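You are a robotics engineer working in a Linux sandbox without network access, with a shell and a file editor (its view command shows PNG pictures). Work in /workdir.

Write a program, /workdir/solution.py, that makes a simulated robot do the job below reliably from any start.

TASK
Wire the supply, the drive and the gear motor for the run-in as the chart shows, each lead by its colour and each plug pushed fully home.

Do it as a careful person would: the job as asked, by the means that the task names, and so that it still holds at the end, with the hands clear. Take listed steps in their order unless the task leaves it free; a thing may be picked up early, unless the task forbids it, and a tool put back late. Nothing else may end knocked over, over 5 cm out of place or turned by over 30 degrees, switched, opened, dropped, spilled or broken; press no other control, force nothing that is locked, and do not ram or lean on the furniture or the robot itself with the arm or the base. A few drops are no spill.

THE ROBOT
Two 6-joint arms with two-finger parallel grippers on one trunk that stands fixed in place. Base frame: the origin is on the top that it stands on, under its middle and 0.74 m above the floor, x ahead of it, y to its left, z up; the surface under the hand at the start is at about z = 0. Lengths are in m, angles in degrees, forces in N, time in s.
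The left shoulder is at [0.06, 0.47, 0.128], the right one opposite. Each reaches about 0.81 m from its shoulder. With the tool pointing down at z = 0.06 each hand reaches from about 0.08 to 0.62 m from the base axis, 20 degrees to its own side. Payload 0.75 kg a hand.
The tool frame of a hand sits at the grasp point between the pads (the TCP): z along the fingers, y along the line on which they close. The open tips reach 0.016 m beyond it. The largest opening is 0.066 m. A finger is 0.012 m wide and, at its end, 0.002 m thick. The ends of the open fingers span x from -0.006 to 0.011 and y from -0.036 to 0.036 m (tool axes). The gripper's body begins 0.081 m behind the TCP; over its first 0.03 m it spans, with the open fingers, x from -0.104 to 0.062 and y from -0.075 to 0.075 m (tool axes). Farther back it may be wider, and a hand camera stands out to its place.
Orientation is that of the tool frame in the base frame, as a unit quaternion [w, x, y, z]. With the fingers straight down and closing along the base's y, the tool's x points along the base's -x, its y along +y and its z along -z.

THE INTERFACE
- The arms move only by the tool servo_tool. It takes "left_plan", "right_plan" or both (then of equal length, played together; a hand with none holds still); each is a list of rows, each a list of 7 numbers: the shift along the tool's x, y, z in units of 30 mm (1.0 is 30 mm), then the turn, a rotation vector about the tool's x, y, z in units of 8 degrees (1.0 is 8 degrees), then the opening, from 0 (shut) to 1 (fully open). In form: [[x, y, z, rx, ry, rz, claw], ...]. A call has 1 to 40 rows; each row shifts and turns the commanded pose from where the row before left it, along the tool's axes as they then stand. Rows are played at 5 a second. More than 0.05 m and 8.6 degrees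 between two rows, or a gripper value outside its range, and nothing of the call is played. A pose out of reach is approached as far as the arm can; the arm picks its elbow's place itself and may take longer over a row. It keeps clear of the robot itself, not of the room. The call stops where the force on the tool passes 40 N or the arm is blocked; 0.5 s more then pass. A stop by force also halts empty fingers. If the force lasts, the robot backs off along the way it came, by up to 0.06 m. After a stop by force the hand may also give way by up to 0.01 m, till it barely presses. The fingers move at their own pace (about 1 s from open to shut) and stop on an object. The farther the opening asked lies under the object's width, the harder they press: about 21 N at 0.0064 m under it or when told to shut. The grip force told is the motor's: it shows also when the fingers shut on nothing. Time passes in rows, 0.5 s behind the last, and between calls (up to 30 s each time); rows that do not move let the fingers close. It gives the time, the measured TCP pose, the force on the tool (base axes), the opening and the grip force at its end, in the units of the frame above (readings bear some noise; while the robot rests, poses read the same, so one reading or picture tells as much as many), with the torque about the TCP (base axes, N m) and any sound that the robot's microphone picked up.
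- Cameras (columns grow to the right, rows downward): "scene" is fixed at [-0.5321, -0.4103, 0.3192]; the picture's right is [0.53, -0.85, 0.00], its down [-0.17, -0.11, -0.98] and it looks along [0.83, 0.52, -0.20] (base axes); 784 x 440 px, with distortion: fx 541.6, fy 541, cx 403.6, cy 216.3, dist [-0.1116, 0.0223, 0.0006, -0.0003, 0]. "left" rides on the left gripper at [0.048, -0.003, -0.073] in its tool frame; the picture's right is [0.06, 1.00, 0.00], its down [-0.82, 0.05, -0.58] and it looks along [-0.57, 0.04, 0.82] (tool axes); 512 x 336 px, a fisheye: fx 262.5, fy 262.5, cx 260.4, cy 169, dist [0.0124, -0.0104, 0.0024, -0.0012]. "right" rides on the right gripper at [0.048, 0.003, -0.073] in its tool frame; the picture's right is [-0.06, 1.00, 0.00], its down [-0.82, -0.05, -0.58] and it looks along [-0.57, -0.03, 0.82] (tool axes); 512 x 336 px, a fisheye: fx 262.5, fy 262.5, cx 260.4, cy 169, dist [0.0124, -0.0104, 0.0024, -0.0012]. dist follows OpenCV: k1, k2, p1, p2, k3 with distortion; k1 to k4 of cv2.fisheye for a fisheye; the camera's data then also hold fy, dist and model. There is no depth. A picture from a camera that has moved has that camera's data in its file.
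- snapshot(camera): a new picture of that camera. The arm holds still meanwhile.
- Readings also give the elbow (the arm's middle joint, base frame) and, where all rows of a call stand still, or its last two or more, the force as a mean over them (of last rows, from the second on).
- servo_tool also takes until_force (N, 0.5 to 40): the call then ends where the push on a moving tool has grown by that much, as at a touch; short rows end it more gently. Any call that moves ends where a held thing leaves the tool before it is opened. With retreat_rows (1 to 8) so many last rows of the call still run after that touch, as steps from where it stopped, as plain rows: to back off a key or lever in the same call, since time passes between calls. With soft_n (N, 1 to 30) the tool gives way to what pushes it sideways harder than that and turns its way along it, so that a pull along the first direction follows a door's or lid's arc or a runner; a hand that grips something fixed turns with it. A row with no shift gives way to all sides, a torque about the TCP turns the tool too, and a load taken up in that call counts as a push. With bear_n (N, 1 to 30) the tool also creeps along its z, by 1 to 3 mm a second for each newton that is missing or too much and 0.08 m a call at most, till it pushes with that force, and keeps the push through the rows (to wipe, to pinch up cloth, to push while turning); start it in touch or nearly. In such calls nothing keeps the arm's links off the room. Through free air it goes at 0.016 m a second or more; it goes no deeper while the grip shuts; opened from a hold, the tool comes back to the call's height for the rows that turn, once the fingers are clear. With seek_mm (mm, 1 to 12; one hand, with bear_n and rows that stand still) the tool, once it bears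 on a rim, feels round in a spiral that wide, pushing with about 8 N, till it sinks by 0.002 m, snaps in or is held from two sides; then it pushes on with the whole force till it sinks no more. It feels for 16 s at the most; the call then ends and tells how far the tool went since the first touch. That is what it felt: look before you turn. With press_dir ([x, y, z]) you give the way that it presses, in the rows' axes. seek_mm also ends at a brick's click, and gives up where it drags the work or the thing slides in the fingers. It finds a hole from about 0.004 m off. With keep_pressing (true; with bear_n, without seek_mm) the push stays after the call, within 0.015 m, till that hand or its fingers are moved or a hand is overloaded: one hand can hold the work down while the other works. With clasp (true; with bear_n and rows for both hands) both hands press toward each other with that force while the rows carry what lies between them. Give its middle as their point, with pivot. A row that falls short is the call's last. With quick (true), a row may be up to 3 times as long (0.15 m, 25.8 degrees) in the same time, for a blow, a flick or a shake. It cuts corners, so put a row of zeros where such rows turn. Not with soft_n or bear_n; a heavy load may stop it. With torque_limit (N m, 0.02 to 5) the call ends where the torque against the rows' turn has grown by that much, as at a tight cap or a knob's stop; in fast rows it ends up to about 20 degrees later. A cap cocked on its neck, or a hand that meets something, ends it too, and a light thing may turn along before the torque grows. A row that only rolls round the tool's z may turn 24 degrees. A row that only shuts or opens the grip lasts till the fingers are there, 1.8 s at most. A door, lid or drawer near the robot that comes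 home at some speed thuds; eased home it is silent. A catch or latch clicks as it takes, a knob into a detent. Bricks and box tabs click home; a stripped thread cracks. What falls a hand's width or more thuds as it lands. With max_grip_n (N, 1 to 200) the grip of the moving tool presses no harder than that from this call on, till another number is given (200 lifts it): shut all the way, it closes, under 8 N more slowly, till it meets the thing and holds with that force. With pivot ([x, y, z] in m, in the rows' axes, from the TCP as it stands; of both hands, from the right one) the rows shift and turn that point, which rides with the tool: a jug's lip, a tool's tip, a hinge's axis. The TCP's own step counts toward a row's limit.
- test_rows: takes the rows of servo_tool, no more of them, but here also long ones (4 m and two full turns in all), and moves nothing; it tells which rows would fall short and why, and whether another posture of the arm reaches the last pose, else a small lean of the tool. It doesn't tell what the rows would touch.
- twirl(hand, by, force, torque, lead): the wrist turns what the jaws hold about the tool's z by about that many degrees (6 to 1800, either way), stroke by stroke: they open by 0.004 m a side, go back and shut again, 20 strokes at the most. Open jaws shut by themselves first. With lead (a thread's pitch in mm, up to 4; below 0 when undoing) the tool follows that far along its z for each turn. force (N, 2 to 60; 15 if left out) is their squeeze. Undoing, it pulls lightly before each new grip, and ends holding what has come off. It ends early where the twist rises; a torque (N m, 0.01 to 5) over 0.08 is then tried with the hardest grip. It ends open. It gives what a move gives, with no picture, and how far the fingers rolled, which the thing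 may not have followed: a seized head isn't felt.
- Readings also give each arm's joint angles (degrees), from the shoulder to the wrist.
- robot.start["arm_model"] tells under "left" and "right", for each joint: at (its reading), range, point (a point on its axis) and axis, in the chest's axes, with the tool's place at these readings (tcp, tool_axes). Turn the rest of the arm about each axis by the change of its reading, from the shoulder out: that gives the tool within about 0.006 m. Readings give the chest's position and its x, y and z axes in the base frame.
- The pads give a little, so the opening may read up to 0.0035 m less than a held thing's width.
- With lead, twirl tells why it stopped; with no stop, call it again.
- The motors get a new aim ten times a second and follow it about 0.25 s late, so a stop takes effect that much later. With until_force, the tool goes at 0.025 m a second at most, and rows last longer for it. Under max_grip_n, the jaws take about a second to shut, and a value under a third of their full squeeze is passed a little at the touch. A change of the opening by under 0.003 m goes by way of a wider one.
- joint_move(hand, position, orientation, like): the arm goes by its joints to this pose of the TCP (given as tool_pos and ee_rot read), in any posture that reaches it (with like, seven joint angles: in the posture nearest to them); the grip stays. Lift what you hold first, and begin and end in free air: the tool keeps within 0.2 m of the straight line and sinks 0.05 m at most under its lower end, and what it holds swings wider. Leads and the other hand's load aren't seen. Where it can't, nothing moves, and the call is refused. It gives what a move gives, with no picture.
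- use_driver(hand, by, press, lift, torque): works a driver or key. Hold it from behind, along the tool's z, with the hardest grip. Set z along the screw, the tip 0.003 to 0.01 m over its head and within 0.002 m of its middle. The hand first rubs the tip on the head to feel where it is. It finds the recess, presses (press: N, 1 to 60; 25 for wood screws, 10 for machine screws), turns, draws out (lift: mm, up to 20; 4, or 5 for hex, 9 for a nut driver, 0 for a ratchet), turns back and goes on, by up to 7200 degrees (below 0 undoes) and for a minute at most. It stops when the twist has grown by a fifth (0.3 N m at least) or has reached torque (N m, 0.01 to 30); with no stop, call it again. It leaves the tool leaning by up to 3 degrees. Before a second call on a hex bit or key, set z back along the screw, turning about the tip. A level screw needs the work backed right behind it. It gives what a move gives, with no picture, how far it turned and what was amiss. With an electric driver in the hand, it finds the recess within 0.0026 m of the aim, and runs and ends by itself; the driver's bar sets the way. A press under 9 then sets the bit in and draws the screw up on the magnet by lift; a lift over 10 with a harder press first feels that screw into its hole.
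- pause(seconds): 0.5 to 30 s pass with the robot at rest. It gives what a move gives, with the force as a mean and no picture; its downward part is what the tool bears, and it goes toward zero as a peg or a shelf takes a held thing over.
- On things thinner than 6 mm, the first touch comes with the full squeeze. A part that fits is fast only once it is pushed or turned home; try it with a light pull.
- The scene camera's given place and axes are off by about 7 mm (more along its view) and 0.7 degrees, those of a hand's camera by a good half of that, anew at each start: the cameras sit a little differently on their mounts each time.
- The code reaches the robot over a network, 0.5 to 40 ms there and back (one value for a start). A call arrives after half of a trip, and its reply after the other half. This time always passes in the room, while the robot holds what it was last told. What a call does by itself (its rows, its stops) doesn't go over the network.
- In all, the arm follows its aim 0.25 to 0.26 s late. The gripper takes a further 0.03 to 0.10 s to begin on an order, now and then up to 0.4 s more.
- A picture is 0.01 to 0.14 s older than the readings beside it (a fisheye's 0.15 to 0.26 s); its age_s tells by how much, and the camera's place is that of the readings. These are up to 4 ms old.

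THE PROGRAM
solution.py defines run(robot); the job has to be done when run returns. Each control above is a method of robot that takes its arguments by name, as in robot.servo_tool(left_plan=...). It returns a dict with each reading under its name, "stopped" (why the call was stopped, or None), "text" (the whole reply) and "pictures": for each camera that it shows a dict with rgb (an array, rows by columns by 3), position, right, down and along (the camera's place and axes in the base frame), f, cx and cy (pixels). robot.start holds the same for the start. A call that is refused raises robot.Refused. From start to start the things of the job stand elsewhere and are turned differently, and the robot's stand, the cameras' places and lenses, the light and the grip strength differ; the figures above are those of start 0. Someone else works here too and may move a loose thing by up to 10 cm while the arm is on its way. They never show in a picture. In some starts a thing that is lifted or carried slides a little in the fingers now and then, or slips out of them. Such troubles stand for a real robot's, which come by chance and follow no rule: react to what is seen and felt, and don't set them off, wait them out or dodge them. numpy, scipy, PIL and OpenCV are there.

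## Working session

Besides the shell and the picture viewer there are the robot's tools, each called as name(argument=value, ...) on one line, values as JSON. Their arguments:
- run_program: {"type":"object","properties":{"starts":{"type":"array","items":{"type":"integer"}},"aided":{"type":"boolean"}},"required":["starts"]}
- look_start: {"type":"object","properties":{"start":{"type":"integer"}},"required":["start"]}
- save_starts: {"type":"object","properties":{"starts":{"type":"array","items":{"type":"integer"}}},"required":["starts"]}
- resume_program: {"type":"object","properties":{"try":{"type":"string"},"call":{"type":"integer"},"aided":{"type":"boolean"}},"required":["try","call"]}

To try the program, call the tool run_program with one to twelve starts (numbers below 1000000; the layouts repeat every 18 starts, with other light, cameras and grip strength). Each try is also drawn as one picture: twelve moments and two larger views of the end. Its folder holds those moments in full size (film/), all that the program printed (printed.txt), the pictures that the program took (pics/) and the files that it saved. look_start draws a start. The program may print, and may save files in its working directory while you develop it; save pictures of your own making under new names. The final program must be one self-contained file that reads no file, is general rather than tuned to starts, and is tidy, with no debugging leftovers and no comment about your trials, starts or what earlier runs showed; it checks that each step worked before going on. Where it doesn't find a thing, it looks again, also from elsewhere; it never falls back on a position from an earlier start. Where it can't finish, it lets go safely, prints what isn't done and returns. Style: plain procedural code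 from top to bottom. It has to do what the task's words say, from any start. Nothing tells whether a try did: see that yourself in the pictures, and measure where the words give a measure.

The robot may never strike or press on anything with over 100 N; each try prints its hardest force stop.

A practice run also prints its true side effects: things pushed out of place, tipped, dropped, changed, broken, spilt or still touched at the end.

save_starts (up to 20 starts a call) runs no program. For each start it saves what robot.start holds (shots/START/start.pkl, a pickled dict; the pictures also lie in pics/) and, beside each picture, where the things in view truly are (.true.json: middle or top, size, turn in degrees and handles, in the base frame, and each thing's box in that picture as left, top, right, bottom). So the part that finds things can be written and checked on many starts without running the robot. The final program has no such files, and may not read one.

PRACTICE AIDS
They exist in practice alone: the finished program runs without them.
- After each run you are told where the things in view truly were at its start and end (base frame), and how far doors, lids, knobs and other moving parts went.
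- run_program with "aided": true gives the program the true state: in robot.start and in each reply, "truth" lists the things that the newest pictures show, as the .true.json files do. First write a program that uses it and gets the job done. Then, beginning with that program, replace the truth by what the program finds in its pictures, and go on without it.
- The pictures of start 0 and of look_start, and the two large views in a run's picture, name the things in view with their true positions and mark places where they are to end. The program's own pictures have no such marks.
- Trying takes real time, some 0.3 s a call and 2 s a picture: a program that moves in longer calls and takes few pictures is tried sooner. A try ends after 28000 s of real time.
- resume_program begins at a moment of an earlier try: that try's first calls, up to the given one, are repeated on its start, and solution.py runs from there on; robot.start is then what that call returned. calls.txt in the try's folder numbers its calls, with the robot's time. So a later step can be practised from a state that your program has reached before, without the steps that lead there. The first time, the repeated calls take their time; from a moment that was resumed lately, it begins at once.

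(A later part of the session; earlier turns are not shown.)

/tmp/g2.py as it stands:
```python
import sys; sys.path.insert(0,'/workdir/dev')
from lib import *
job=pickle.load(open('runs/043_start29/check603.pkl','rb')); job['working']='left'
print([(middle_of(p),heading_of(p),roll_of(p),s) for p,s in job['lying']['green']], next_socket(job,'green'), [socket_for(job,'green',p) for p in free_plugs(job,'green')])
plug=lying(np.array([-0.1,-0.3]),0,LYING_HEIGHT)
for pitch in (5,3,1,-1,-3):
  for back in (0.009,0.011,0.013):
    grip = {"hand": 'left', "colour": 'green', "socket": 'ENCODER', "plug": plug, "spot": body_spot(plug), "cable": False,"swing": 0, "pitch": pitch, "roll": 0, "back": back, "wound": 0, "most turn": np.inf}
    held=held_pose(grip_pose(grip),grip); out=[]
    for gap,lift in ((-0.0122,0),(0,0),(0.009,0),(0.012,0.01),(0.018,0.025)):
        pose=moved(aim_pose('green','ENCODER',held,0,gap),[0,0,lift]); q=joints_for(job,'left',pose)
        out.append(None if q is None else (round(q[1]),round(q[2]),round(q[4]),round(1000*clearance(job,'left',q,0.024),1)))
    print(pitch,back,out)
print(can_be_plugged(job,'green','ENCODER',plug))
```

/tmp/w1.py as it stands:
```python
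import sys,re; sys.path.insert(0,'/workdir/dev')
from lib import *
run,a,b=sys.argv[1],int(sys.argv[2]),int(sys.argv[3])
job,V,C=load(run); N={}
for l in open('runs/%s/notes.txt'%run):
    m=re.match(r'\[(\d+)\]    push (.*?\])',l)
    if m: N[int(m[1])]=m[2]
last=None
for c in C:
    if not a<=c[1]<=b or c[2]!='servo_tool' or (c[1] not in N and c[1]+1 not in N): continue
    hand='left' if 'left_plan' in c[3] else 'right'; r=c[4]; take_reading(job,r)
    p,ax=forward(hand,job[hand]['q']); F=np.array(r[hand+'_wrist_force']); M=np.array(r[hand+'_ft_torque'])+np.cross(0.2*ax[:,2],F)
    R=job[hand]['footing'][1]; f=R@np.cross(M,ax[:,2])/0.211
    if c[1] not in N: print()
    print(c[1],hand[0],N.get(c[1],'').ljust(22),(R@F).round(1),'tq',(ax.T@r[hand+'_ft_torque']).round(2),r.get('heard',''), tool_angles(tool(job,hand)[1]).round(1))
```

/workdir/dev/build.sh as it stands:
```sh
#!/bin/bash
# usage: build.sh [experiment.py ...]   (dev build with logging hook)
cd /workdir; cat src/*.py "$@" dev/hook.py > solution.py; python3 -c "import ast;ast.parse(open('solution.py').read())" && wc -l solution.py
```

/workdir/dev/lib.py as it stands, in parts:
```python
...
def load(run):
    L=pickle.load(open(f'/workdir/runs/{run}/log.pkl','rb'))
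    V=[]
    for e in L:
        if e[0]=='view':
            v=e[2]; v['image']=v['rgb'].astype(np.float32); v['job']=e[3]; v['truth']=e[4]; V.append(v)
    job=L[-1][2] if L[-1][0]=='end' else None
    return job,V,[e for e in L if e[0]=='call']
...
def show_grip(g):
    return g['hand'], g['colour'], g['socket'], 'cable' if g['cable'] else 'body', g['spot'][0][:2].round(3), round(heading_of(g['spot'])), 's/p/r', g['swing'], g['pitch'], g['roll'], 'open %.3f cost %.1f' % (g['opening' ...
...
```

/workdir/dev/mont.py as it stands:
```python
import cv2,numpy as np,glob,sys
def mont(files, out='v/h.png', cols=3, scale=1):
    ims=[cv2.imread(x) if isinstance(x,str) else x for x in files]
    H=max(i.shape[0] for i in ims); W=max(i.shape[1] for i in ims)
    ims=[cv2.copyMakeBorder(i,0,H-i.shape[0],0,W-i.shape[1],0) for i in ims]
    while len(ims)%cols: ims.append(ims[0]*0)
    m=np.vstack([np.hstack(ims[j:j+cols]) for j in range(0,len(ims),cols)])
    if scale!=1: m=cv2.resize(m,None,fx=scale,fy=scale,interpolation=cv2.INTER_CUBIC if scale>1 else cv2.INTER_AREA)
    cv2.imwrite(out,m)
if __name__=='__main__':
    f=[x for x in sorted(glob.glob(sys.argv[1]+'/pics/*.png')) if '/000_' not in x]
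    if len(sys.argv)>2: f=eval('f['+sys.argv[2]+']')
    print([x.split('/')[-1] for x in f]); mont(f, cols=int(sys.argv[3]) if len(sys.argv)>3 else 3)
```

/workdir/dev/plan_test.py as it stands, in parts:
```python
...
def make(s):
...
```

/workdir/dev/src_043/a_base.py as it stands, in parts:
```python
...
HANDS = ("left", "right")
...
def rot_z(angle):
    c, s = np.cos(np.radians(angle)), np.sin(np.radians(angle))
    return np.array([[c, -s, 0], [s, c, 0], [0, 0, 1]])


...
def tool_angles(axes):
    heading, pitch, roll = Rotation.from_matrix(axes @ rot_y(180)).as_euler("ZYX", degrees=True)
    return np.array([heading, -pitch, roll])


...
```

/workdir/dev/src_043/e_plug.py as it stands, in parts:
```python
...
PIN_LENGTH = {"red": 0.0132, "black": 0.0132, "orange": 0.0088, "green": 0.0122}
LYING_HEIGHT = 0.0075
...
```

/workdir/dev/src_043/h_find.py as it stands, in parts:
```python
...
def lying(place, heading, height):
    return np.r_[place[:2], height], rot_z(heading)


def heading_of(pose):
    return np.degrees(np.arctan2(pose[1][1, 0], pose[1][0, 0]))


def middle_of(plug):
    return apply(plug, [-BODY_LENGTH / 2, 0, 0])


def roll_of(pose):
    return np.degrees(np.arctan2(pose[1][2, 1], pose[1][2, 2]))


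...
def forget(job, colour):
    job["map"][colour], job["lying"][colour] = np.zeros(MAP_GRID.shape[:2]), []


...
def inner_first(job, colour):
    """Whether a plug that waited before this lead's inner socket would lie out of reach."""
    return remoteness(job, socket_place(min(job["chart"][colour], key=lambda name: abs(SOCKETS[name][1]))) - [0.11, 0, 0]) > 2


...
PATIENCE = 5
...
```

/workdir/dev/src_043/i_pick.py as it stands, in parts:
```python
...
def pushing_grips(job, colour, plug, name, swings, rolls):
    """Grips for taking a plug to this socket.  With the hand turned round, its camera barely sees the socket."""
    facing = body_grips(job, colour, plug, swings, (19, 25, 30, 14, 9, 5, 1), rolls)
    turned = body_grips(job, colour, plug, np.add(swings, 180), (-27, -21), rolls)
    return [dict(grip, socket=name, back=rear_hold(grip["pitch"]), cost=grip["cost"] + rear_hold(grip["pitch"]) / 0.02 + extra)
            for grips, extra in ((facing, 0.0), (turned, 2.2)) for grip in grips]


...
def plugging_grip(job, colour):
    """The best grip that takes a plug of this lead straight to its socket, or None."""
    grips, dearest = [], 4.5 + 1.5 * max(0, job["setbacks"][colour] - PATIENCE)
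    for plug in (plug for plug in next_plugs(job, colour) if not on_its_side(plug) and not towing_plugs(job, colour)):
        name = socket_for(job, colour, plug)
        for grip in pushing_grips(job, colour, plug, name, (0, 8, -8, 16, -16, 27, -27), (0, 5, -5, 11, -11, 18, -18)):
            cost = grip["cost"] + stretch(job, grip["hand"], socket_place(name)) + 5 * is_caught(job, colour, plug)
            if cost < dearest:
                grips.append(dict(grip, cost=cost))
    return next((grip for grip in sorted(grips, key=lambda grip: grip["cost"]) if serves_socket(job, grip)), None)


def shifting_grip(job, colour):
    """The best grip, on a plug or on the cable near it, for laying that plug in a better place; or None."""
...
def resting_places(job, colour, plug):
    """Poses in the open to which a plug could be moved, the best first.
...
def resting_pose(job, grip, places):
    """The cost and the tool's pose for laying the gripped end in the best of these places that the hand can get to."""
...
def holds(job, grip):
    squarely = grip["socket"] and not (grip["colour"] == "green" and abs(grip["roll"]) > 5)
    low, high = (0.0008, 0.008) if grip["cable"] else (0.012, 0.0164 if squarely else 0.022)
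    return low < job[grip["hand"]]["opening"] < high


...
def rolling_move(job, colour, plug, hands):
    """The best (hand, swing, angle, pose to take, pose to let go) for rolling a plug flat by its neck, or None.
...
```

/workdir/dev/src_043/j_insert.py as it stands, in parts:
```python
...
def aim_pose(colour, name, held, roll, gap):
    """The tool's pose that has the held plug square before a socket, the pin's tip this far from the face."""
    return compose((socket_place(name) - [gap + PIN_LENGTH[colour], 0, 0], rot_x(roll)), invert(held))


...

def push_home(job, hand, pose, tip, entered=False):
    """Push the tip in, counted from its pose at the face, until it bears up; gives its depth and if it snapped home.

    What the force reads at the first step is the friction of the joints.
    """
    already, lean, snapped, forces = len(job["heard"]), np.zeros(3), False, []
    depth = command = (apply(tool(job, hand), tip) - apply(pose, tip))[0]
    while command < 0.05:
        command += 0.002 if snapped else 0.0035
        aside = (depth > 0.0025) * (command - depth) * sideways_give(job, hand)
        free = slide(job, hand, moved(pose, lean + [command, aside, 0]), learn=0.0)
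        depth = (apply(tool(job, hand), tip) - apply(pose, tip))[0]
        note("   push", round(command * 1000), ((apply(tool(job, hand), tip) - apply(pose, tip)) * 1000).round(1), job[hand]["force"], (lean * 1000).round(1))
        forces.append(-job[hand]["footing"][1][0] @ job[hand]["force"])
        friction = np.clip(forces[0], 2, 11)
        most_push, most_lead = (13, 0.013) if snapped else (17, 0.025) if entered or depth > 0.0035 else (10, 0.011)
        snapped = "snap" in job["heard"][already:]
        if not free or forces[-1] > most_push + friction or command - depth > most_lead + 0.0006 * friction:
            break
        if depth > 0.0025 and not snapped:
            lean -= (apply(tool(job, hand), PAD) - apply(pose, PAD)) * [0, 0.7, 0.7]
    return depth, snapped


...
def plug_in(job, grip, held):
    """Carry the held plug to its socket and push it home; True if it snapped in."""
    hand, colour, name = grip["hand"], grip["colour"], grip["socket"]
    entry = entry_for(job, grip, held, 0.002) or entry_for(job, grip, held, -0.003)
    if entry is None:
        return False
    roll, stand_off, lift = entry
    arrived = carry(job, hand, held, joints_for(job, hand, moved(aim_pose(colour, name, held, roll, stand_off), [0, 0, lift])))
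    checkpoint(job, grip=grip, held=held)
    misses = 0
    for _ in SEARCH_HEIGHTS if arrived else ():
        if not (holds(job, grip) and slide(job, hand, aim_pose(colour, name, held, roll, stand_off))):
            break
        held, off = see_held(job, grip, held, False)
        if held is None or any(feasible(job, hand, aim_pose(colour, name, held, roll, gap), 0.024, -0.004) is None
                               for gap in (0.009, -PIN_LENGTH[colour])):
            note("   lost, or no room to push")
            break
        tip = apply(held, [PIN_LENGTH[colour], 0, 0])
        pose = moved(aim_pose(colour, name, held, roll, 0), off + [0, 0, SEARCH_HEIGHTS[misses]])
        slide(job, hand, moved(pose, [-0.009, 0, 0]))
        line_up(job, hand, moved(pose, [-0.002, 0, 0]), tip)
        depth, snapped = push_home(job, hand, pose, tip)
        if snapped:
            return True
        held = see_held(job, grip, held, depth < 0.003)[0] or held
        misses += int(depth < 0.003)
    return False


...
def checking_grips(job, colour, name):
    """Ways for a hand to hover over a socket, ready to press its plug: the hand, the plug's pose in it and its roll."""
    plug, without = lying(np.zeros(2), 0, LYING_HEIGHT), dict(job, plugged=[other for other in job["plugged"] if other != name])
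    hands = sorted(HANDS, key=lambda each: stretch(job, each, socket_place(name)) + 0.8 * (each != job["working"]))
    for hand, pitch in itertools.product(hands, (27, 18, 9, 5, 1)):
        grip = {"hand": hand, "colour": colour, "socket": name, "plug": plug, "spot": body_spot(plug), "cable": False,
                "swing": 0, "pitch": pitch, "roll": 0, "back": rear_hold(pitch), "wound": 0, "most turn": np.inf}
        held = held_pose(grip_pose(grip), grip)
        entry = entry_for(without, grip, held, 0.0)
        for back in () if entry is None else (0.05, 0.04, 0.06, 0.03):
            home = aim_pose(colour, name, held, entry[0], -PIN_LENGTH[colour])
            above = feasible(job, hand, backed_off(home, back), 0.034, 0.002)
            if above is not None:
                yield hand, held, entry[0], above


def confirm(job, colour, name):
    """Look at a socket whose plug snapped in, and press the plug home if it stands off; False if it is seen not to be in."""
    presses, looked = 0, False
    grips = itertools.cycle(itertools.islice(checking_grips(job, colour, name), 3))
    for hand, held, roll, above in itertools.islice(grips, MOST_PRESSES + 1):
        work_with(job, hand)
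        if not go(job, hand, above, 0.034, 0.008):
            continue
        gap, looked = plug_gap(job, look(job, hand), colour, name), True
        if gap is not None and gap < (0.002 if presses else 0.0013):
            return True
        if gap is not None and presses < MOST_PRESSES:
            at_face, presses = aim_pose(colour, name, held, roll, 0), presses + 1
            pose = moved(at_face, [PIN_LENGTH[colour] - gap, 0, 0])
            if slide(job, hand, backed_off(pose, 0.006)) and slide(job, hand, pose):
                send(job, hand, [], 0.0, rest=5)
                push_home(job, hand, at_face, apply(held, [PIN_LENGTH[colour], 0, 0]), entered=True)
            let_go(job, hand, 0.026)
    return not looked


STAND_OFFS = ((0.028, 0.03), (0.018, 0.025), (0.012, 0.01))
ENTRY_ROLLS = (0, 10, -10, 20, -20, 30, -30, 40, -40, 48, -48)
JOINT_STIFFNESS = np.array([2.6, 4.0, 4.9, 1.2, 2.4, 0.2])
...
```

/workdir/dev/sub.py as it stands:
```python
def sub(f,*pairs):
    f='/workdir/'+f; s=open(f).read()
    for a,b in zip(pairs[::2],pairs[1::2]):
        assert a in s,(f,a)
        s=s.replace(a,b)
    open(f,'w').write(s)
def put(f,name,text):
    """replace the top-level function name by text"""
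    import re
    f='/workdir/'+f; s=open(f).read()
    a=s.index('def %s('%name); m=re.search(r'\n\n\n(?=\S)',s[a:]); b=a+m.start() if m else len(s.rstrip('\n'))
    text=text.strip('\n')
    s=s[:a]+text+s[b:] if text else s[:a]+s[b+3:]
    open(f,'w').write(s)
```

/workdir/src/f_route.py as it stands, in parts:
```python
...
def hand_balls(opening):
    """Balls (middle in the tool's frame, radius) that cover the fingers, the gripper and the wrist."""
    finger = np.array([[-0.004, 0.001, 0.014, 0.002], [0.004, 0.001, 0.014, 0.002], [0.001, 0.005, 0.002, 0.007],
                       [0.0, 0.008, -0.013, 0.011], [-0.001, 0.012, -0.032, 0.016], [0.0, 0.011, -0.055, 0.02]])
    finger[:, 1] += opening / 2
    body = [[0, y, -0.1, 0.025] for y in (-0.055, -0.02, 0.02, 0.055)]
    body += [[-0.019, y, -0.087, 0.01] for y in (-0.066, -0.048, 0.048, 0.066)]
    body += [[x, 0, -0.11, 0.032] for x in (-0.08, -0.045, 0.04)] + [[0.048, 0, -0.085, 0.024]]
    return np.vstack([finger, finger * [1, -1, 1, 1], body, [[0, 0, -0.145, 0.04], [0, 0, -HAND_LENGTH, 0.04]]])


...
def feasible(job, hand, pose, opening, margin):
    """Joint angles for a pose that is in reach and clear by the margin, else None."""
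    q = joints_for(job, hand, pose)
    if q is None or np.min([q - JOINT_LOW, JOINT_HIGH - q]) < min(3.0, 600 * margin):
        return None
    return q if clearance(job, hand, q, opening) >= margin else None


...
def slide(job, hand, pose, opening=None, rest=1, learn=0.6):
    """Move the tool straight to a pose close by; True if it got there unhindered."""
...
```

```bash
cd /workdir; export OMP_NUM_THREADS=1; timeout 200 python3 /tmp/w1.py 043_start29 420 447 | cut -c1-130; timeout 200 python3 /tmp/w1.py 043_start29 710 736 | cut -c1-130;  timeout 200 python3 /tmp/w1.py 043_start29 271 330 | cut -c1-130
```

```text
430 r                        [-0.3  0.7  0.7] tq [-0.04 -0.07  0.04]  [ 13.2  14.1 -41.6]
431 r 1 [-1.5  0.4  0.4]     [-10.7  -5.7  -1.6] tq [-0.02 -0.04 -0.02]  [ 12.9  13.7 -41.5]
432 r 5 [1.7 1.  1.3]        [-11.8  -6.4  -1.7] tq [-0.12 -0.14 -0.01]  [ 12.9  13.8 -41.8]
433 r 8 [3.6 1.1 1.4]        [-11.7  -7.   -2.6] tq [0.05 0.11 0.04]  [ 12.6  13.7 -41.7]
434 r 12 [ 4.4 -0.1  0.2]    [-0.4  5.3  2.9] tq [-0.13 -0.17 -0.04]  [ 12.2  13.9 -41.4]
435 r 15 [ 4.8 -0.3  0.4]    [-13.6  -1.5  -1. ] tq [-0.07 -0.26 -0.06]  [ 12.   13.4 -41.4]
436 r 19 [ 5.2 -1.3 -0.7]    [-8.3  3.8  4.8] tq [-0.11 -0.23 -0.01]  [ 11.4  13.8 -41.5]
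437 r 22 [ 5.6 -1.1 -0.5]    [-17.5  -5.8  -2.9] tq [-0.17  0.   -0.06]  [ 11.4  13.2 -41.6]
438 r 26 [ 6.  -1.3 -0.5]    [-19.4  -2.6  -2.3] tq [-0.12 -0.02 -0.05]  [ 10.9  13.1 -41.4]
439 r 29 [ 6.7 -1.5 -0.3]    [-20.4  -3.4  -2.8] tq [-0.06  0.03 -0.02]  [ 10.6  12.7 -41.2]
440 r 33 [ 7.8 -1.5 -0.3]    [-21.7  -2.9  -2.7] tq [-0.21  0.16 -0.11]  [ 10.7  12.3 -41.4]
441 r 36 [10.9 -1.4  0. ]    [-14.8   3.5  -3.2] tq [-0.01  0.32 -0.05] snap [ 10.4  12.5 -41.2]
442 r 38 [11.3 -1.8 -0.7]    [-15.3   4.3   6.2] tq [-0.18  0.13 -0.07]  [  9.9  12.9 -41.4]

719 r                        [-8.2 -5.2 -1.8] tq [-0.   -0.07  0.02]  [ 10.4  16.9 -31.6]
720 r 1 [0.6 0.  0.3]        [-9.7 -5.2 -2.4] tq [-0.04 -0.03  0.04]  [ 10.7  16.6 -31.6]
721 r 5 [ 2.8 -0.1  0.1]     [-9.3 -5.1 -3.1] tq [-0.07 -0.04  0.04]  [ 10.1  16.6 -31.6]
722 r 8 [ 3.2 -0.3  0.1]     [-11.9  -4.6  -1.3] tq [-0.18 -0.13  0.  ]  [  9.9  16.6 -31.6]
723 r 12 [ 6.1 -0.1  0.2]    [-12.4  -4.   -1. ] tq [-0.16 -0.13 -0.04]  [  9.8  16.4 -31.4]
724 r 15 [7.4 0.1 0. ]       [-9.  -0.1 -3.9] tq [0.   0.06 0.01]  [  9.5  16.2 -31.4]
725 r 19 [ 8.5 -0.1  0.1]    [-13.7  -3.3  -2.8] tq [-0.19 -0.04 -0.01]  [  9.   16.  -31.4]
726 r 22 [ 8.8 -0.2 -0.1]    [-14.8  -0.3   3. ] tq [-0.14 -0.24  0.03]  [  8.8  16.1 -31.4]
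727 r 26 [ 9.2 -0.3 -0.1]    [-13.3   0.5  -2.3] tq [-0.02  0.03 -0.05]  [  8.4  15.5 -31.3]
728 r 29 [ 9.5 -0.6 -0.6]    [-11.9   6.2   5.4] tq [-0.07 -0.17 -0.02]  [  7.9  15.8 -31.1]
729 r 33 [11.9 -0.8 -0.3]    [-14.    5.2  -0.6] tq [-0.03  0.04 -0.04]  [  8.3  15.2 -31. ]
730 r 36 [13.4 -0.7 -0.3]    [-21.6   0.4  -2.7] tq [-0.3  -0.15 -0.13] snap [  8.1  15.1 -31. ]
731 r 38 [13.9 -1.7 -1.3]    [-21.1   3.9   9.4] tq [-0.29 -0.24 -0.1 ]  [  8.   15.1 -31.3]

281 l                        [ 3.2 -1.5 -1.8] tq [-0.08  0.2   0.02]  [-2.5  4.3 30. ]
282 l 1 [ 1.  -0.1  0.1]     [-9.6  7.8 -0.4] tq [ 0.18 -0.17  0.03]  [-2.9  4.4 30.2]
283 l 4 [ 3.  -0.1 -0.1]     [-10.9  10.1  -1.8] tq [ 0.1  -0.09 -0.02]  [-2.6  4.3 30.2]
284 l 8 [ 3.1 -0.  -0.1]     [-13.    8.   -1.4] tq [ 0.04 -0.16 -0.04]  [-2.2  4.2 30.1]
285 l 11 [ 4.2 -0.  -0. ]    [-10.7   3.4  -2.8] tq [ 0.06 -0.13 -0.04]  [-1.9  4.  30. ]
286 l 15 [ 4.7  0.2 -0.1]    [-11.4   4.5  -4. ] tq [ 0.08  0.05 -0.02]  [-1.8  3.7 30.1]
287 l 18 [ 5.2  0.2 -0.1]    [-12.3   3.1  -4.2] tq [ 0.06  0.01 -0.01]  [-1.4  3.6 30.1]
288 l 22 [5.1 0.1 0.2]       [-20.8   6.9  -3.1] tq [ 0.16 -0.21  0.08]  [-1.2  3.4 30.1]
289 l 25 [ 5.1  0.  -0.1]    [-17.   -0.    0.1] tq [-0.21 -0.75  0.26]  [-1.3  3.  30.1]
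290 l 29 [ 5.   0.1 -0.3]    [-23.2   3.8  -2.9] tq [-0.26 -0.86  0.46]  [-1.8  2.2 30.1]
291 l 32 [ 4.9 -0.1 -0.2]    [-19.   -4.    7.2] tq [-0.05 -1.21  0.56]  [-1.9  1.9 30.1]
292 l 36 [ 4.5 -0.1 -0.2]    [-20.3  -7.7   8.4] tq [-0.   -1.6   0.71]  [-1.7  1.7 30.1]

301 l                        [-7.3  6.1 -1.8] tq [ 0.04 -0.04 -0.  ]  [-2.3  4.6 30.1]
302 l 2 [ 1.7  0.1 -0.5]     [-10.5   8.1  -1.5] tq [ 0.15 -0.17 -0.  ]  [-2.   4.4 30.2]
303 l 6 [ 3.5 -0.1 -0.2]     [-11.5   9.1  -4.2] tq [ 0.09 -0.03 -0.03]  [-1.8  4.4 30.3]
304 l 9 [ 3.7 -0.1 -0.3]     [-12.1   7.3  -2.7] tq [ 0.1  -0.07 -0.07]  [-1.3  4.4 30.1]
305 l 13 [ 3.9 -0.  -0.3]    [-14.3   6.2  -3.1] tq [ 0.04 -0.16 -0.02]  [-1.1  4.  30. ]
306 l 16 [ 4.4  0.  -0.6]    [-13.3   4.9  -3.9] tq [-0.01  0.02 -0.04]  [-0.8  4.1 29.9]
307 l 20 [ 4.7 -0.  -0.7]    [-16.9   5.   -3.6] tq [ 0.14 -0.03  0.05]  [-0.9  3.7 29.8]
308 l 23 [ 4.6 -0.  -0.7]    [-18.1   3.9  -6.6] tq [-0.37 -0.73  0.39]  [-1.1  3.1 29.8]
309 l 27 [ 4.7  0.1 -0.5]    [-20.4   2.2  -7.4] tq [-0.47 -0.79  0.47]  [-1.4  2.7 29.9]
310 l 30 [ 4.3  0.1 -0.6]    [-27.7   5.6  -6. ] tq [-0.03 -1.3   0.74]  [-1.6  1.8 29.9]

319 l                        [ 8.4 -7.3  0. ] tq [-0.06  0.17 -0.03]  [-1.9  4.4 30.1]
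320 l 0 [-0.1 -0.8 -0.3]     [-8.8  6.7 -1.5] tq [ 0.1  -0.12 -0.  ]  [-2.1  4.6 30.1]
321 l 4 [ 2.2 -0.5 -0.3]     [-12.5   9.8  -2.3] tq [ 0.03 -0.06 -0.07]  [-1.7  4.9 30.1]
322 l 7 [ 3.3 -0.4 -0.1]     [-10.    7.8  -4.8] tq [-0.01  0.25 -0.09]  [-1.4  4.4 30.3]
323 l 11 [ 3.4 -0.5 -0.1]    [-3.7 -1.4 -1.9] tq [ 0.03 -0.12 -0.01]  [-1.4  4.2 30. ]
324 l 14 [ 3.8 -0.5 -0.2]    [-14.6   4.1  -1.9] tq [ 0.14 -0.12  0.08]  [-1.2  3.9 29.8]
325 l 18 [ 3.9 -0.4 -0.4]    [-16.    3.8  -1.3] tq [ 0.03 -0.19  0.02]  [-0.7  3.7 29.8]
326 l 21 [ 3.9 -0.3 -0.2]    [-12.2  -4.3   7.1] tq [ 0.2  -0.43  0.11]  [-0.6  3.7 29.8]
327 l 25 [ 3.8 -0.2 -0.5]    [-20.4   0.9  -4.5] tq [ 0.05 -0.69  0.39]  [-1.   2.9 29.8]
328 l 28 [ 3.7 -0.4 -0.3]    [ -8.2 -11.8   3.6] tq [-0.34 -0.64  0.47]  [-1.1  2.7 29.8]
329 l 32 [ 3.5 -0.7 -0.5]    [-18.5  -7.1   9.9] tq [ 0.24 -1.44  0.66]  [-1.4  2.  29.8]
330 l 35 [ 3.  -0.4 -1. ]    [-20.   -7.8  10.2] tq [ 0.17 -1.4   0.59]  [-0.9  2.  29.7]
```

```bash
cd /workdir; export OMP_NUM_THREADS=1; cat > /tmp/e44.py <<'E'
import sys; sys.path.insert(0,'/workdir/dev')
from sub import *
sub('src/f_route.py','body += [[-0.019, y, -0.087, 0.01] for y in (-0.066, -0.048, 0.048, 0.066)]','body += [[-0.019, side * y, -0.083, 0.01] for y in (0.036, 0.05, 0.064) for side in (1, -1)]')
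sub('src/i_pick.py','(19, 25, 30, 14, 9, 5, 1)','(19, 25, 30, 14, 9, 5, 2, -1)',
 'grips, dearest = [], 4.5 + 1.5 * max(0, job["setbacks"][colour] - PATIENCE)','grips, dearest = [], 4.5 + 1.5 * (inner_first(job, colour) + max(0, job["setbacks"][colour] - PATIENCE))')
sub('src/j_insert.py','(27, 18, 9, 5, 1)','(27, 18, 9, 5, 2, -1)',
 'ENTRY_ROLLS = (0, 10, -10, 20, -20, 30, -30, 40, -40, 48, -48)','ENTRY_ROLLS = (0, 10, -10, 20, -20, 25, -25, 30, -30, 40, -40, 48, -48)',
 'def push_home(job, hand, pose, tip, entered=False):','def push_home(job, hand, pose, tip, mouth):',
 '''    What the force reads at the first step is the friction of the joints.''','''    What the force reads at first is the friction of the joints.  The push is gentle until the tip is past the mouth.''',
 'friction = np.clip(forces[0], 2, 11)','friction = np.clip(max(forces[0], forces[:2][-1] - 3), 2, 11)',
 'if entered or depth > 0.0035 else','if depth > mouth else',
 'entered=True)','0.0)',
 '''    misses = 0
''','''    misses, jams, mouth = 0, 0, PIN_LENGTH[colour] / 4
''',
 'if not (holds(job, grip) and slide(job, hand, aim_pose(colour, name, held, roll, stand_off))):','if jams > 2 or not (holds(job, grip) and slide(job, hand, aim_pose(colour, name, held, roll, stand_off))):',
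 'push_home(job, hand, pose, tip)\n','push_home(job, hand, pose, tip, mouth)\n',
 '''depth < 0.003)[0] or held
        misses += int(depth < 0.003)''','''depth < mouth)[0] or held
        misses, jams = misses + int(depth < mouth), jams + int(depth >= mouth)''')
E
python3 /tmp/e44.py && dev/build.sh && timeout 300 python3 /tmp/g2.py; cat dev/lib.py
```

```text
2192 solution.py
[(array([-0.16 , -0.228,  0.007]), np.float64(116.18673292516746), np.float64(-90.0), np.float64(0.9246835443037974))] ENCODER ['ENCODER']
5 0.009 [(45, 53, 87, np.float64(7.6)), (48, 48, 89, np.float64(8.2)), (50, 44, 91, np.float64(-3.2)), (50, 41, 94, np.float64(-6.7)), (53, 34, 99, np.float64(-17.1))]
5 0.011 [(45, 52, 87, np.float64(9.6)), (48, 47, 90, np.float64(5.8)), (50, 43, 92, np.float64(-5.9)), (51, 40, 94, np.float64(-9.6)), (53, 33, 99, np.float64(-19.9))]
5 0.013 [(46, 51, 88, np.float64(11.6)), (49, 46, 90, np.float64(3.3)), (51, 42, 92, np.float64(-8.7)), (52, 39, 95, np.float64(-12.7)), (54, 31, 100, np.float64(-21.2))]
3 0.009 [(44, 56, 84, np.float64(6.1)), (46, 51, 87, np.float64(16.7)), (48, 47, 88, np.float64(6.2)), (49, 44, 91, np.float64(3.5)), (50, 39, 95, np.float64(-4.7))]
3 0.011 [(44, 55, 85, np.float64(8.1)), (46, 50, 87, np.float64(14.5)), (49, 46, 89, np.float64(3.7)), (49, 44, 91, np.float64(0.9)), (51, 37, 95, np.float64(-7.9))]
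3 0.013 [(44, 54, 85, np.float64(10.1)), (47, 49, 87, np.float64(12.2)), (49, 46, 89, np.float64(1.2)), (50, 43, 92, np.float64(-1.9)), (51, 36, 96, np.float64(-11.2))]
1 0.009 [(42, 58, 82, np.float64(4.6)), (45, 54, 84, np.float64(16.5)), (46, 50, 85, np.float64(14.9)), (47, 48, 88, np.float64(12.8)), (48, 43, 92, np.float64(6.1))]
1 0.011 [(43, 57, 82, np.float64(6.6)), (45, 53, 84, np.float64(18.4)), (47, 50, 86, np.float64(12.6)), (47, 47, 88, np.float64(10.4)), (49, 42, 92, np.float64(3.3))]
1 0.013 [(43, 57, 82, np.float64(8.6)), (45, 52, 84, np.float64(19.3)), (47, 49, 86, np.float64(10.2)), (48, 46, 88, np.float64(7.9)), (49, 40, 93, np.float64(0.4))]
-1 0.009 [(41, 60, 79, np.float64(3.1)), (43, 56, 81, np.float64(14.3)), (45, 53, 83, np.float64(19.2)), (45, 51, 85, np.float64(21.3)), (46, 46, 88, np.float64(15.7))]
-1 0.011 [(41, 60, 80, np.float64(5.1)), (44, 56, 81, np.float64(16.2)), (45, 53, 83, np.float64(19.2)), (46, 50, 85, np.float64(19.0)), (47, 45, 89, np.float64(13.2))]
-1 0.013 [(42, 59, 80, np.float64(6.8)), (44, 55, 82, np.float64(18.0)), (46, 52, 83, np.float64(18.6)), (46, 49, 85, np.float64(16.7)), (47, 44, 89, np.float64(10.6))]
-3 0.009 [(40, 63, 77, np.float64(1.2)), (42, 59, 78, np.float64(12.0)), (43, 56, 80, np.float64(19.1)), (44, 54, 82, np.float64(24.1)), (45, 49, 85, np.float64(24.5))]
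-3 0.011 [(40, 62, 77, np.float64(2.9)), (42, 58, 79, np.float64(13.9)), (44, 55, 80, np.float64(19.1)), (44, 53, 82, np.float64(24.2)), (45, 48, 86, np.float64(22.2))]
-3 0.013 [(40, 62, 77, np.float64(4.6)), (43, 58, 79, np.float64(15.8)), (44, 55, 80, np.float64(19.1)), (44, 52, 83, np.float64(24.5)), (45, 48, 86, np.float64(19.8))]
True
import sys,pickle,time,glob,json
sys.path.insert(0,'/workdir/dev')
from mont import mont
exec(''.join(open(f).read() for f in sorted(glob.glob('/workdir/src/*.py'))))
note=print
np.set_printoptions(precision=3,suppress=True,linewidth=200)
def load(run):
    L=pickle.load(open(f'/workdir/runs/{run}/log.pkl','rb'))
    V=[]
    for e in L:
        if e[0]=='view':
            v=e[2]; v['image']=v['rgb'].astype(np.float32); v['job']=e[3]; v['truth']=e[4]; V.append(v)
    job=L[-1][2] if L[-1][0]=='end' else None
    return job,V,[e for e in L if e[0]=='call']
def crop(v,c,w,h=None,size=500,gain=1.0):
    h=h or w; S=size/(2*w); o=np.array(c,float)-[w,h]
    im=cv2.warpAffine(np.clip(v['rgb'][...,::-1]*float(gain),0,255).astype(np.uint8),np.array([[S,0,-o[0]*S],[0,S,-o[1]*S]]),(size,int(size*h/w)),flags=cv2.INTER_CUBIC)
    def dots(P,col,r=1):
        for p in np.atleast_2d(P): cv2.circle(im,tuple(np.round((p-o)*S).astype(int).tolist()),r,col,-1)
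    return im,dots
def label(im,t): cv2.putText(im,str(t),(5,20),0,0.6,(0,255,255),2); return im
def recal(job,V):
    """redo the start-up calibration on logged views"""
    job['bench']=job['rough bench'].copy(); job['views']=[]
    for h in HANDS: job[h]['errors']=np.zeros(18); job[h]['fingers']=None
    assume_bench(job,job['rough bench'])
    for h in HANDS:
        vs=[]
        for v in V:
            if v['hand']!=h: continue
            known=sum(len(w['discs']) for w in vs)>=6
            v['open']=finger_distance(job,v); v['discs']=disc_edges(v,camera_of(job,v),16 if known else 45); vs.append(v); job['views'].append(v)
            if 2<len(vs)<9: job[h]['fingers']=finger_edges(job,vs)
            if len(vs)<9: calibrate(job)
        for v in vs: v['open']=finger_distance(job,v); v['discs']=disc_edges(v,camera_of(job,v),6)
        calibrate(job)
def wobbled(job,v,s=0.3):
    if not v['discs']: return np.zeros(6)
    return least_squares(lambda w: disc_misses(v,camera_of(job,dict(v,q=v['q']+w)),v['discs'])/0.4+job[v['hand']]['errors'][17]/0.4,np.zeros(6),np.zeros(6),np.full(6,s))
def aims(job0,C,hand):
    """commanded joint angles after each call, from a known command"""
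    pose=forward(hand,job0[hand]['aim']); out=[]; job={h:{} for h in HANDS}
    for c in C:
        if c[2]=='servo_tool' and hand+'_plan' in c[3]:
            for r in c[3][hand+'_plan']: pose=compose(pose,(np.array(r[:3])*0.03,turn(np.array(r[3:6])*8)))
            take_reading(job,c[4]); out.append((c[1],inverse(hand,pose),job[hand]['q'].copy(),c[4]))
    return out
TOT={'red':0.054,'black':0.054,'orange':0.050,'green':0.053}
def draw_map(job,spots=False,S=1.5):
    im=np.full(MAP_GRID.shape[:2]+(3,),235.)
    BG={'red':(0,0,220),'black':(0,0,0),'orange':(0,140,255),'green':(0,160,0)}
    for c in COLOURS: a=job['map'][c][...,None]; im=im*(1-a)+a*BG[c]
    im=cv2.resize(im[::-1,::-1].astype(np.uint8),None,fx=S,fy=S); H,W=im.shape[:2]
    P=lambda p:(int(W-1-(p[1]-MAP_GRID[0,0,1])/MAP_CELL*S),int(H-1-(p[0]-MAP_GRID[0,0,0])/MAP_CELL*S))
    for b in BOXES: cv2.rectangle(im,P(b[0]),P(b[1]),(150,150,150))
    for c in COLOURS:
        for p,s in job['lying'][c]: cv2.arrowedLine(im,P(middle_of(p)),P(apply(p,[0.02,0,0])),(255,0,255),1,tipLength=0.3); cv2.putText(im,'%s%d'%(c[0],s*100),P(apply(p,[0.02,0,0])),0,0.4,(255,0,0))
        if spots:
            for p,s in cable_spots(job,c): cv2.line(im,P(apply(p,[0,.005,0])),P(apply(p,[0,-.005,0])),(255,200,0))
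    return im

def show_held(pose):
    pose = compose((np.zeros(3), tool_axes(0)), pose)
    return (pose[0] * 1000).round(1), Rotation.from_matrix(pose[1]).as_euler('ZYX', degrees=True).round(1)
def show_grip(g):
    return g['hand'], g['colour'], g['socket'], 'cable' if g['cable'] else 'body', g['spot'][0][:2].round(3), round(heading_of(g['spot'])), 's/p/r', g['swing'], g['pitch'], g['roll'], 'open %.3f cost %.1f' % (g['opening'], g['cost'])
def at_truth(job,v,t,half=0.035,size=360,gain=1.2):
    p=apply(invert(camera_of(job,v)),apply(invert(bench_pose(job['bench'])),t['centre']))
    return crop(v,project(v,p),half/np.linalg.norm(p)*v['f'],size=size,gain=gain)
```

```bash
cd /workdir; export OMP_NUM_THREADS=1; cat > /tmp/e45.py <<'E'
import sys; sys.path.insert(0,'/workdir/dev')
from sub import *
sub('src/j_insert.py','''jams + int(depth >= mouth)
''','''jams + int(depth >= mouth)
        while stand_off > 0.013 and feasible(job, hand, aim_pose(colour, name, held, roll, stand_off), 0.024, 0.0) is None:
            stand_off -= 0.003
''')
E
python3 /tmp/e45.py && dev/build.sh; cat > /tmp/g4.py <<'E'
import sys; sys.path.insert(0,'/workdir/dev')
from lib import *
import glob
for n in (603,611,):
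    f=sorted(glob.glob('runs/043_start29/check*.pkl'),key=lambda f:abs(int(f.split('check')[1][:-4])-n))[0]
    job=pickle.load(open(f,'rb')); job['working']='left'
    print(f,[(middle_of(p),heading_of(p),roll_of(p),s) for p,s in job['lying']['green']])
    t=time.time(); g=plugging_grip(job,'green'); print(g and show_grip(g),time.time()-t)
    g=shifting_grip(job,'green'); print(g and show_grip(g),time.time()-t)
    if g:
        c,r=resting_pose(job,g,resting_places(job,'green',g['plug'])); print(c,r[0],tool_angles(r[1]))
    print(rolling_move(job,'green',job['lying']['green'][0][0],HANDS))
E
timeout 300 python3 /tmp/g4.py
```

```text
2194 solution.py
runs/043_start29/check603.pkl [(array([-0.16 , -0.228,  0.007]), np.float64(116.18673292516746), np.float64(-90.0), np.float64(0.9246835443037974))]
None 0.0001404285430908203
('left', 'green', None, 'body', array([-0.16 , -0.228]), 116, 's/p/r', 0, 25, 0, 'open 0.031 cost 2.0') 1.2594799995422363
3.6697546612847933 [-0.1   -0.272  0.019] [90. 25.  0.]
None
runs/043_start29/check611.pkl [(array([-0.161, -0.227,  0.007]), np.float64(116.36046695228198), np.float64(0.0), np.float64(0.9534883720930233))]
None 0.5673465728759766
('left', 'green', None, 'body', array([-0.161, -0.227]), 116, 's/p/r', 0, 25, 0, 'open 0.031 cost 2.1') 1.6894137859344482
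3.6302223253510344 [-0.1   -0.272  0.019] [90. 25.  0.]
None
```

```bash
cd /workdir; export OMP_NUM_THREADS=1; timeout 500 python3 dev/plan_test.py "[11]" | cut -c1-150 & timeout 500 python3 dev/plan_test.py "[0,5]" > /tmp/p0.txt; wait; cut -c1-150 /tmp/p0.txt
```

```text
--- layout 11
   left green None body [-0.065 -0.278] -75 s/p/r 0 10 10 open 0.031 cost 1.4 t 1
         lay [-0.03 -0.54] -60
         towed [-0.107 -0.27 ] 98
   left orange None body [-0.134 -0.178] -99 s/p/r 180 10 10 open 0.031 cost 1.7 t 2
         lay [-0.06 -0.48] -90
         towed [-0.074 -0.194] 97
   left orange MOTOR body [-0.074 -0.194] 97 s/p/r 0 9 -11 open 0.031 cost 3.2 t 2
   left orange None body [-0.082 -0.276] -85 s/p/r 180 10 0 open 0.024 cost 1.3 t 6
         lay [-0.08 -0.21] 60
   left orange motor POWER body [-0.08 -0.21] 60 s/p/r 0 19 0 open 0.031 cost 0.7 t 6
   right black None body [-0.05   0.156] 93 s/p/r -20 10 -10 open 0.037 cost 2.6 t 7
         lay [-0.09  0.48] 90
         towed [-0.068  0.196] -83
   right black - body [-0.068  0.196] -83 s/p/r 0 19 11 open 0.031 cost 2.6 t 8
   right black 0 V body [-0.098  0.28 ] 85 s/p/r 180 -27 0 open 0.031 cost 2.9 t 11
   right red None body [-0.129  0.243] 79 s/p/r 0 10 0 open 0.031 cost 1.0 t 12
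         lay [-0.03  0.51] 90
         towed [-0.093  0.236] -110
   right red + body [-0.093  0.236] -110 s/p/r 0 19 0 open 0.031 cost 1.6 t 12
         pull [-0.093  0.236] to [-0.1    0.081  0.09 ] -78 end [-0.03  0.51] -> [-0.056  0.412] 74
   right red 24 V body [-0.065  0.328] 85 s/p/r 0 19 -11 open 0.031 cost 0.7 t 13
   left green ENCODER body [-0.107 -0.27 ] 98 s/p/r 0 -1 0 open 0.031 cost 3.0 t 13
   left green motor ENCODER body [-0.073 -0.331] -85 s/p/r 196 -21 -5 open 0.036 cost 4.2 t 14
--- layout 0
   right green motor ENCODER body [-0.138 -0.223] -88 s/p/r 0 19 -5 open 0.031 cost 0.4 t 0
         pull [-0.138 -0.223] to [-0.07  -0.329  0.09 ] -78 end [-0.189  0.128] -> [-0.158  0.001] 106
   NO GRIP green
   right orange motor POWER body [-0.208 -0.178] -98 s/p/r 0 19 -18 open 0.031 cost 1.4 t 2
         pull [-0.208 -0.178] to [-0.07  -0.271  0.265] -78 end [-0.153  0.161] -> [-0.12  -0.067] 105
   right orange MOTOR body [-0.12  -0.066] 85 s/p/r 0 19 0 open 0.031 cost 0.2 t 3
   NO GRIP green
   left red 24 V body [-0.054  0.334] 79 s/p/r -8 19 -11 open 0.033 cost 1.1 t 4
         pull [-0.054  0.334] to [-0.07   0.399  0.14 ] 78 end [-0.123 -0.019] -> [-0.11  0.08] -95
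   left red + body [-0.11  0.08] -85 s/p/r 0 19 0 open 0.031 cost 0.0 t 4
   left black 0 V body [-0.045  0.223] 78 s/p/r -16 25 -11 open 0.036 cost 1.9 t 5
         pull [-0.045  0.223] to [-0.1    0.259  0.09 ] 0 end [-0.052 -0.131] -> [-0.102  0.038] -66
   left black - body [-0.102  0.038] -85 s/p/r 0 19 0 open 0.031 cost 0.6 t 5
--- layout 5
   left red 24 V body [-0.095  0.315] 83 s/p/r 0 19 0 open 0.031 cost 0.0 t 5
         pull [-0.095  0.315] to [-0.07   0.319  0.265] 78 end [-0.134 -0.018] -> [-0.111  0.113] -101
   left red + body [-0.111  0.112] -85 s/p/r 0 19 0 open 0.031 cost 0.4 t 5
   right green motor ENCODER body [-0.173 -0.145] -87 s/p/r 8 19 -5 open 0.033 cost 1.0 t 5
         pull [-0.173 -0.145] to [-0.07  -0.329  0.115] -78 end [-0.193  0.212] -> [-0.151 -0.006] 105
   right green ENCODER body [-0.151 -0.006] 85 s/p/r 0 19 0 open 0.031 cost 0.0 t 6
   right orange motor POWER body [-0.102 -0.137] -91 s/p/r 0 19 -5 open 0.031 cost 3.0 t 6
         pull [-0.102 -0.137] to [-0.1   -0.251  0.09 ] 0 end [-0.027  0.192] -> [-0.109 -0.027] 68
   right orange MOTOR body [-0.109 -0.027] 85 s/p/r 0 19 0 open 0.031 cost 0.0 t 6
   left black 0 V body [-0.052  0.166] 92 s/p/r -16 19 -11 open 0.036 cost 1.6 t 7
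         pull [-0.052  0.166] to [-0.1    0.259  0.09 ] 0 end [-0.041 -0.191] -> [-0.105  0.037] -67
   right black - body [-0.105  0.036] -85 s/p/r 0 19 0 open 0.031 cost 0.5 t 7
```

```bash
cd /workdir; export OMP_NUM_THREADS=1; cat > /tmp/g5.py <<'E'
import sys; sys.path.insert(0,'/workdir/dev')
import lib
from plan_test import *
job=make(0); job['plugged']=['motor ENCODER']; print(job['bench'])
new=lib.hand_balls
def old(o):
    b=new(o); return b[~((b[:,0]==-0.019)&(b[:,2]==-0.083))]
for f in (old,new):
    lib.hand_balls=f; out=[]
    for x in (-0.14,-0.15,-0.158,-0.165):
      for h in (85,105):
        forget(job,'green'); job['lying']['green']=[(lying(np.array([x,0.001,0])+rot_z(h)[:,0]*0.015,h,LYING_HEIGHT),1)]
        g=plugging_grip(job,'green') or shifting_grip(job,'green'); print(f.__name__,x,h,g and show_grip(g))
E
timeout 300 python3 /tmp/g5.py
```

```text
[ 0.235 -0.017  0.   ]
old -0.14 85 ('right', 'green', 'ENCODER', 'body', array([-0.14 ,  0.001]), 85, 's/p/r', 0, 19, 5, 'open 0.024 cost 3.5')
old -0.14 105 ('right', 'green', 'ENCODER', 'body', array([-0.14 ,  0.001]), 105, 's/p/r', 0, 19, 0, 'open 0.024 cost 2.7')
old -0.15 85 ('right', 'green', 'ENCODER', 'body', array([-0.15 ,  0.001]), 85, 's/p/r', 27, 30, 5, 'open 0.039 cost 3.0')
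old -0.15 105 ('right', 'green', 'ENCODER', 'body', array([-0.15 ,  0.001]), 105, 's/p/r', 0, 30, 5, 'open 0.031 cost 1.2')
old -0.158 85 None
old -0.158 105 ('right', 'green', 'ENCODER', 'body', array([-0.158,  0.001]), 105, 's/p/r', 0, 25, 18, 'open 0.024 cost 3.3')
old -0.165 85 None
old -0.165 105 None
hand_balls -0.14 85 ('right', 'green', 'ENCODER', 'body', array([-0.14 ,  0.001]), 85, 's/p/r', 0, 19, 5, 'open 0.024 cost 3.5')
hand_balls -0.14 105 ('right', 'green', 'ENCODER', 'body', array([-0.14 ,  0.001]), 105, 's/p/r', 0, 19, 0, 'open 0.024 cost 2.7')
hand_balls -0.15 85 ('right', 'green', 'ENCODER', 'body', array([-0.15 ,  0.001]), 85, 's/p/r', 27, 30, 5, 'open 0.039 cost 3.0')
hand_balls -0.15 105 ('right', 'green', 'ENCODER', 'body', array([-0.15 ,  0.001]), 105, 's/p/r', 0, 30, 5, 'open 0.031 cost 1.2')
hand_balls -0.158 85 None
hand_balls -0.158 105 ('right', 'green', 'ENCODER', 'body', array([-0.158,  0.001]), 105, 's/p/r', 0, 25, 18, 'open 0.024 cost 3.3')
hand_balls -0.165 85 None
hand_balls -0.165 105 None
```

```bash
cd /workdir; sed -i 's/^CAP = .*/CAP = 580/' dev/hook.py; dev/build.sh; cp -r src dev/src_044
```

```text
2194 solution.py
```

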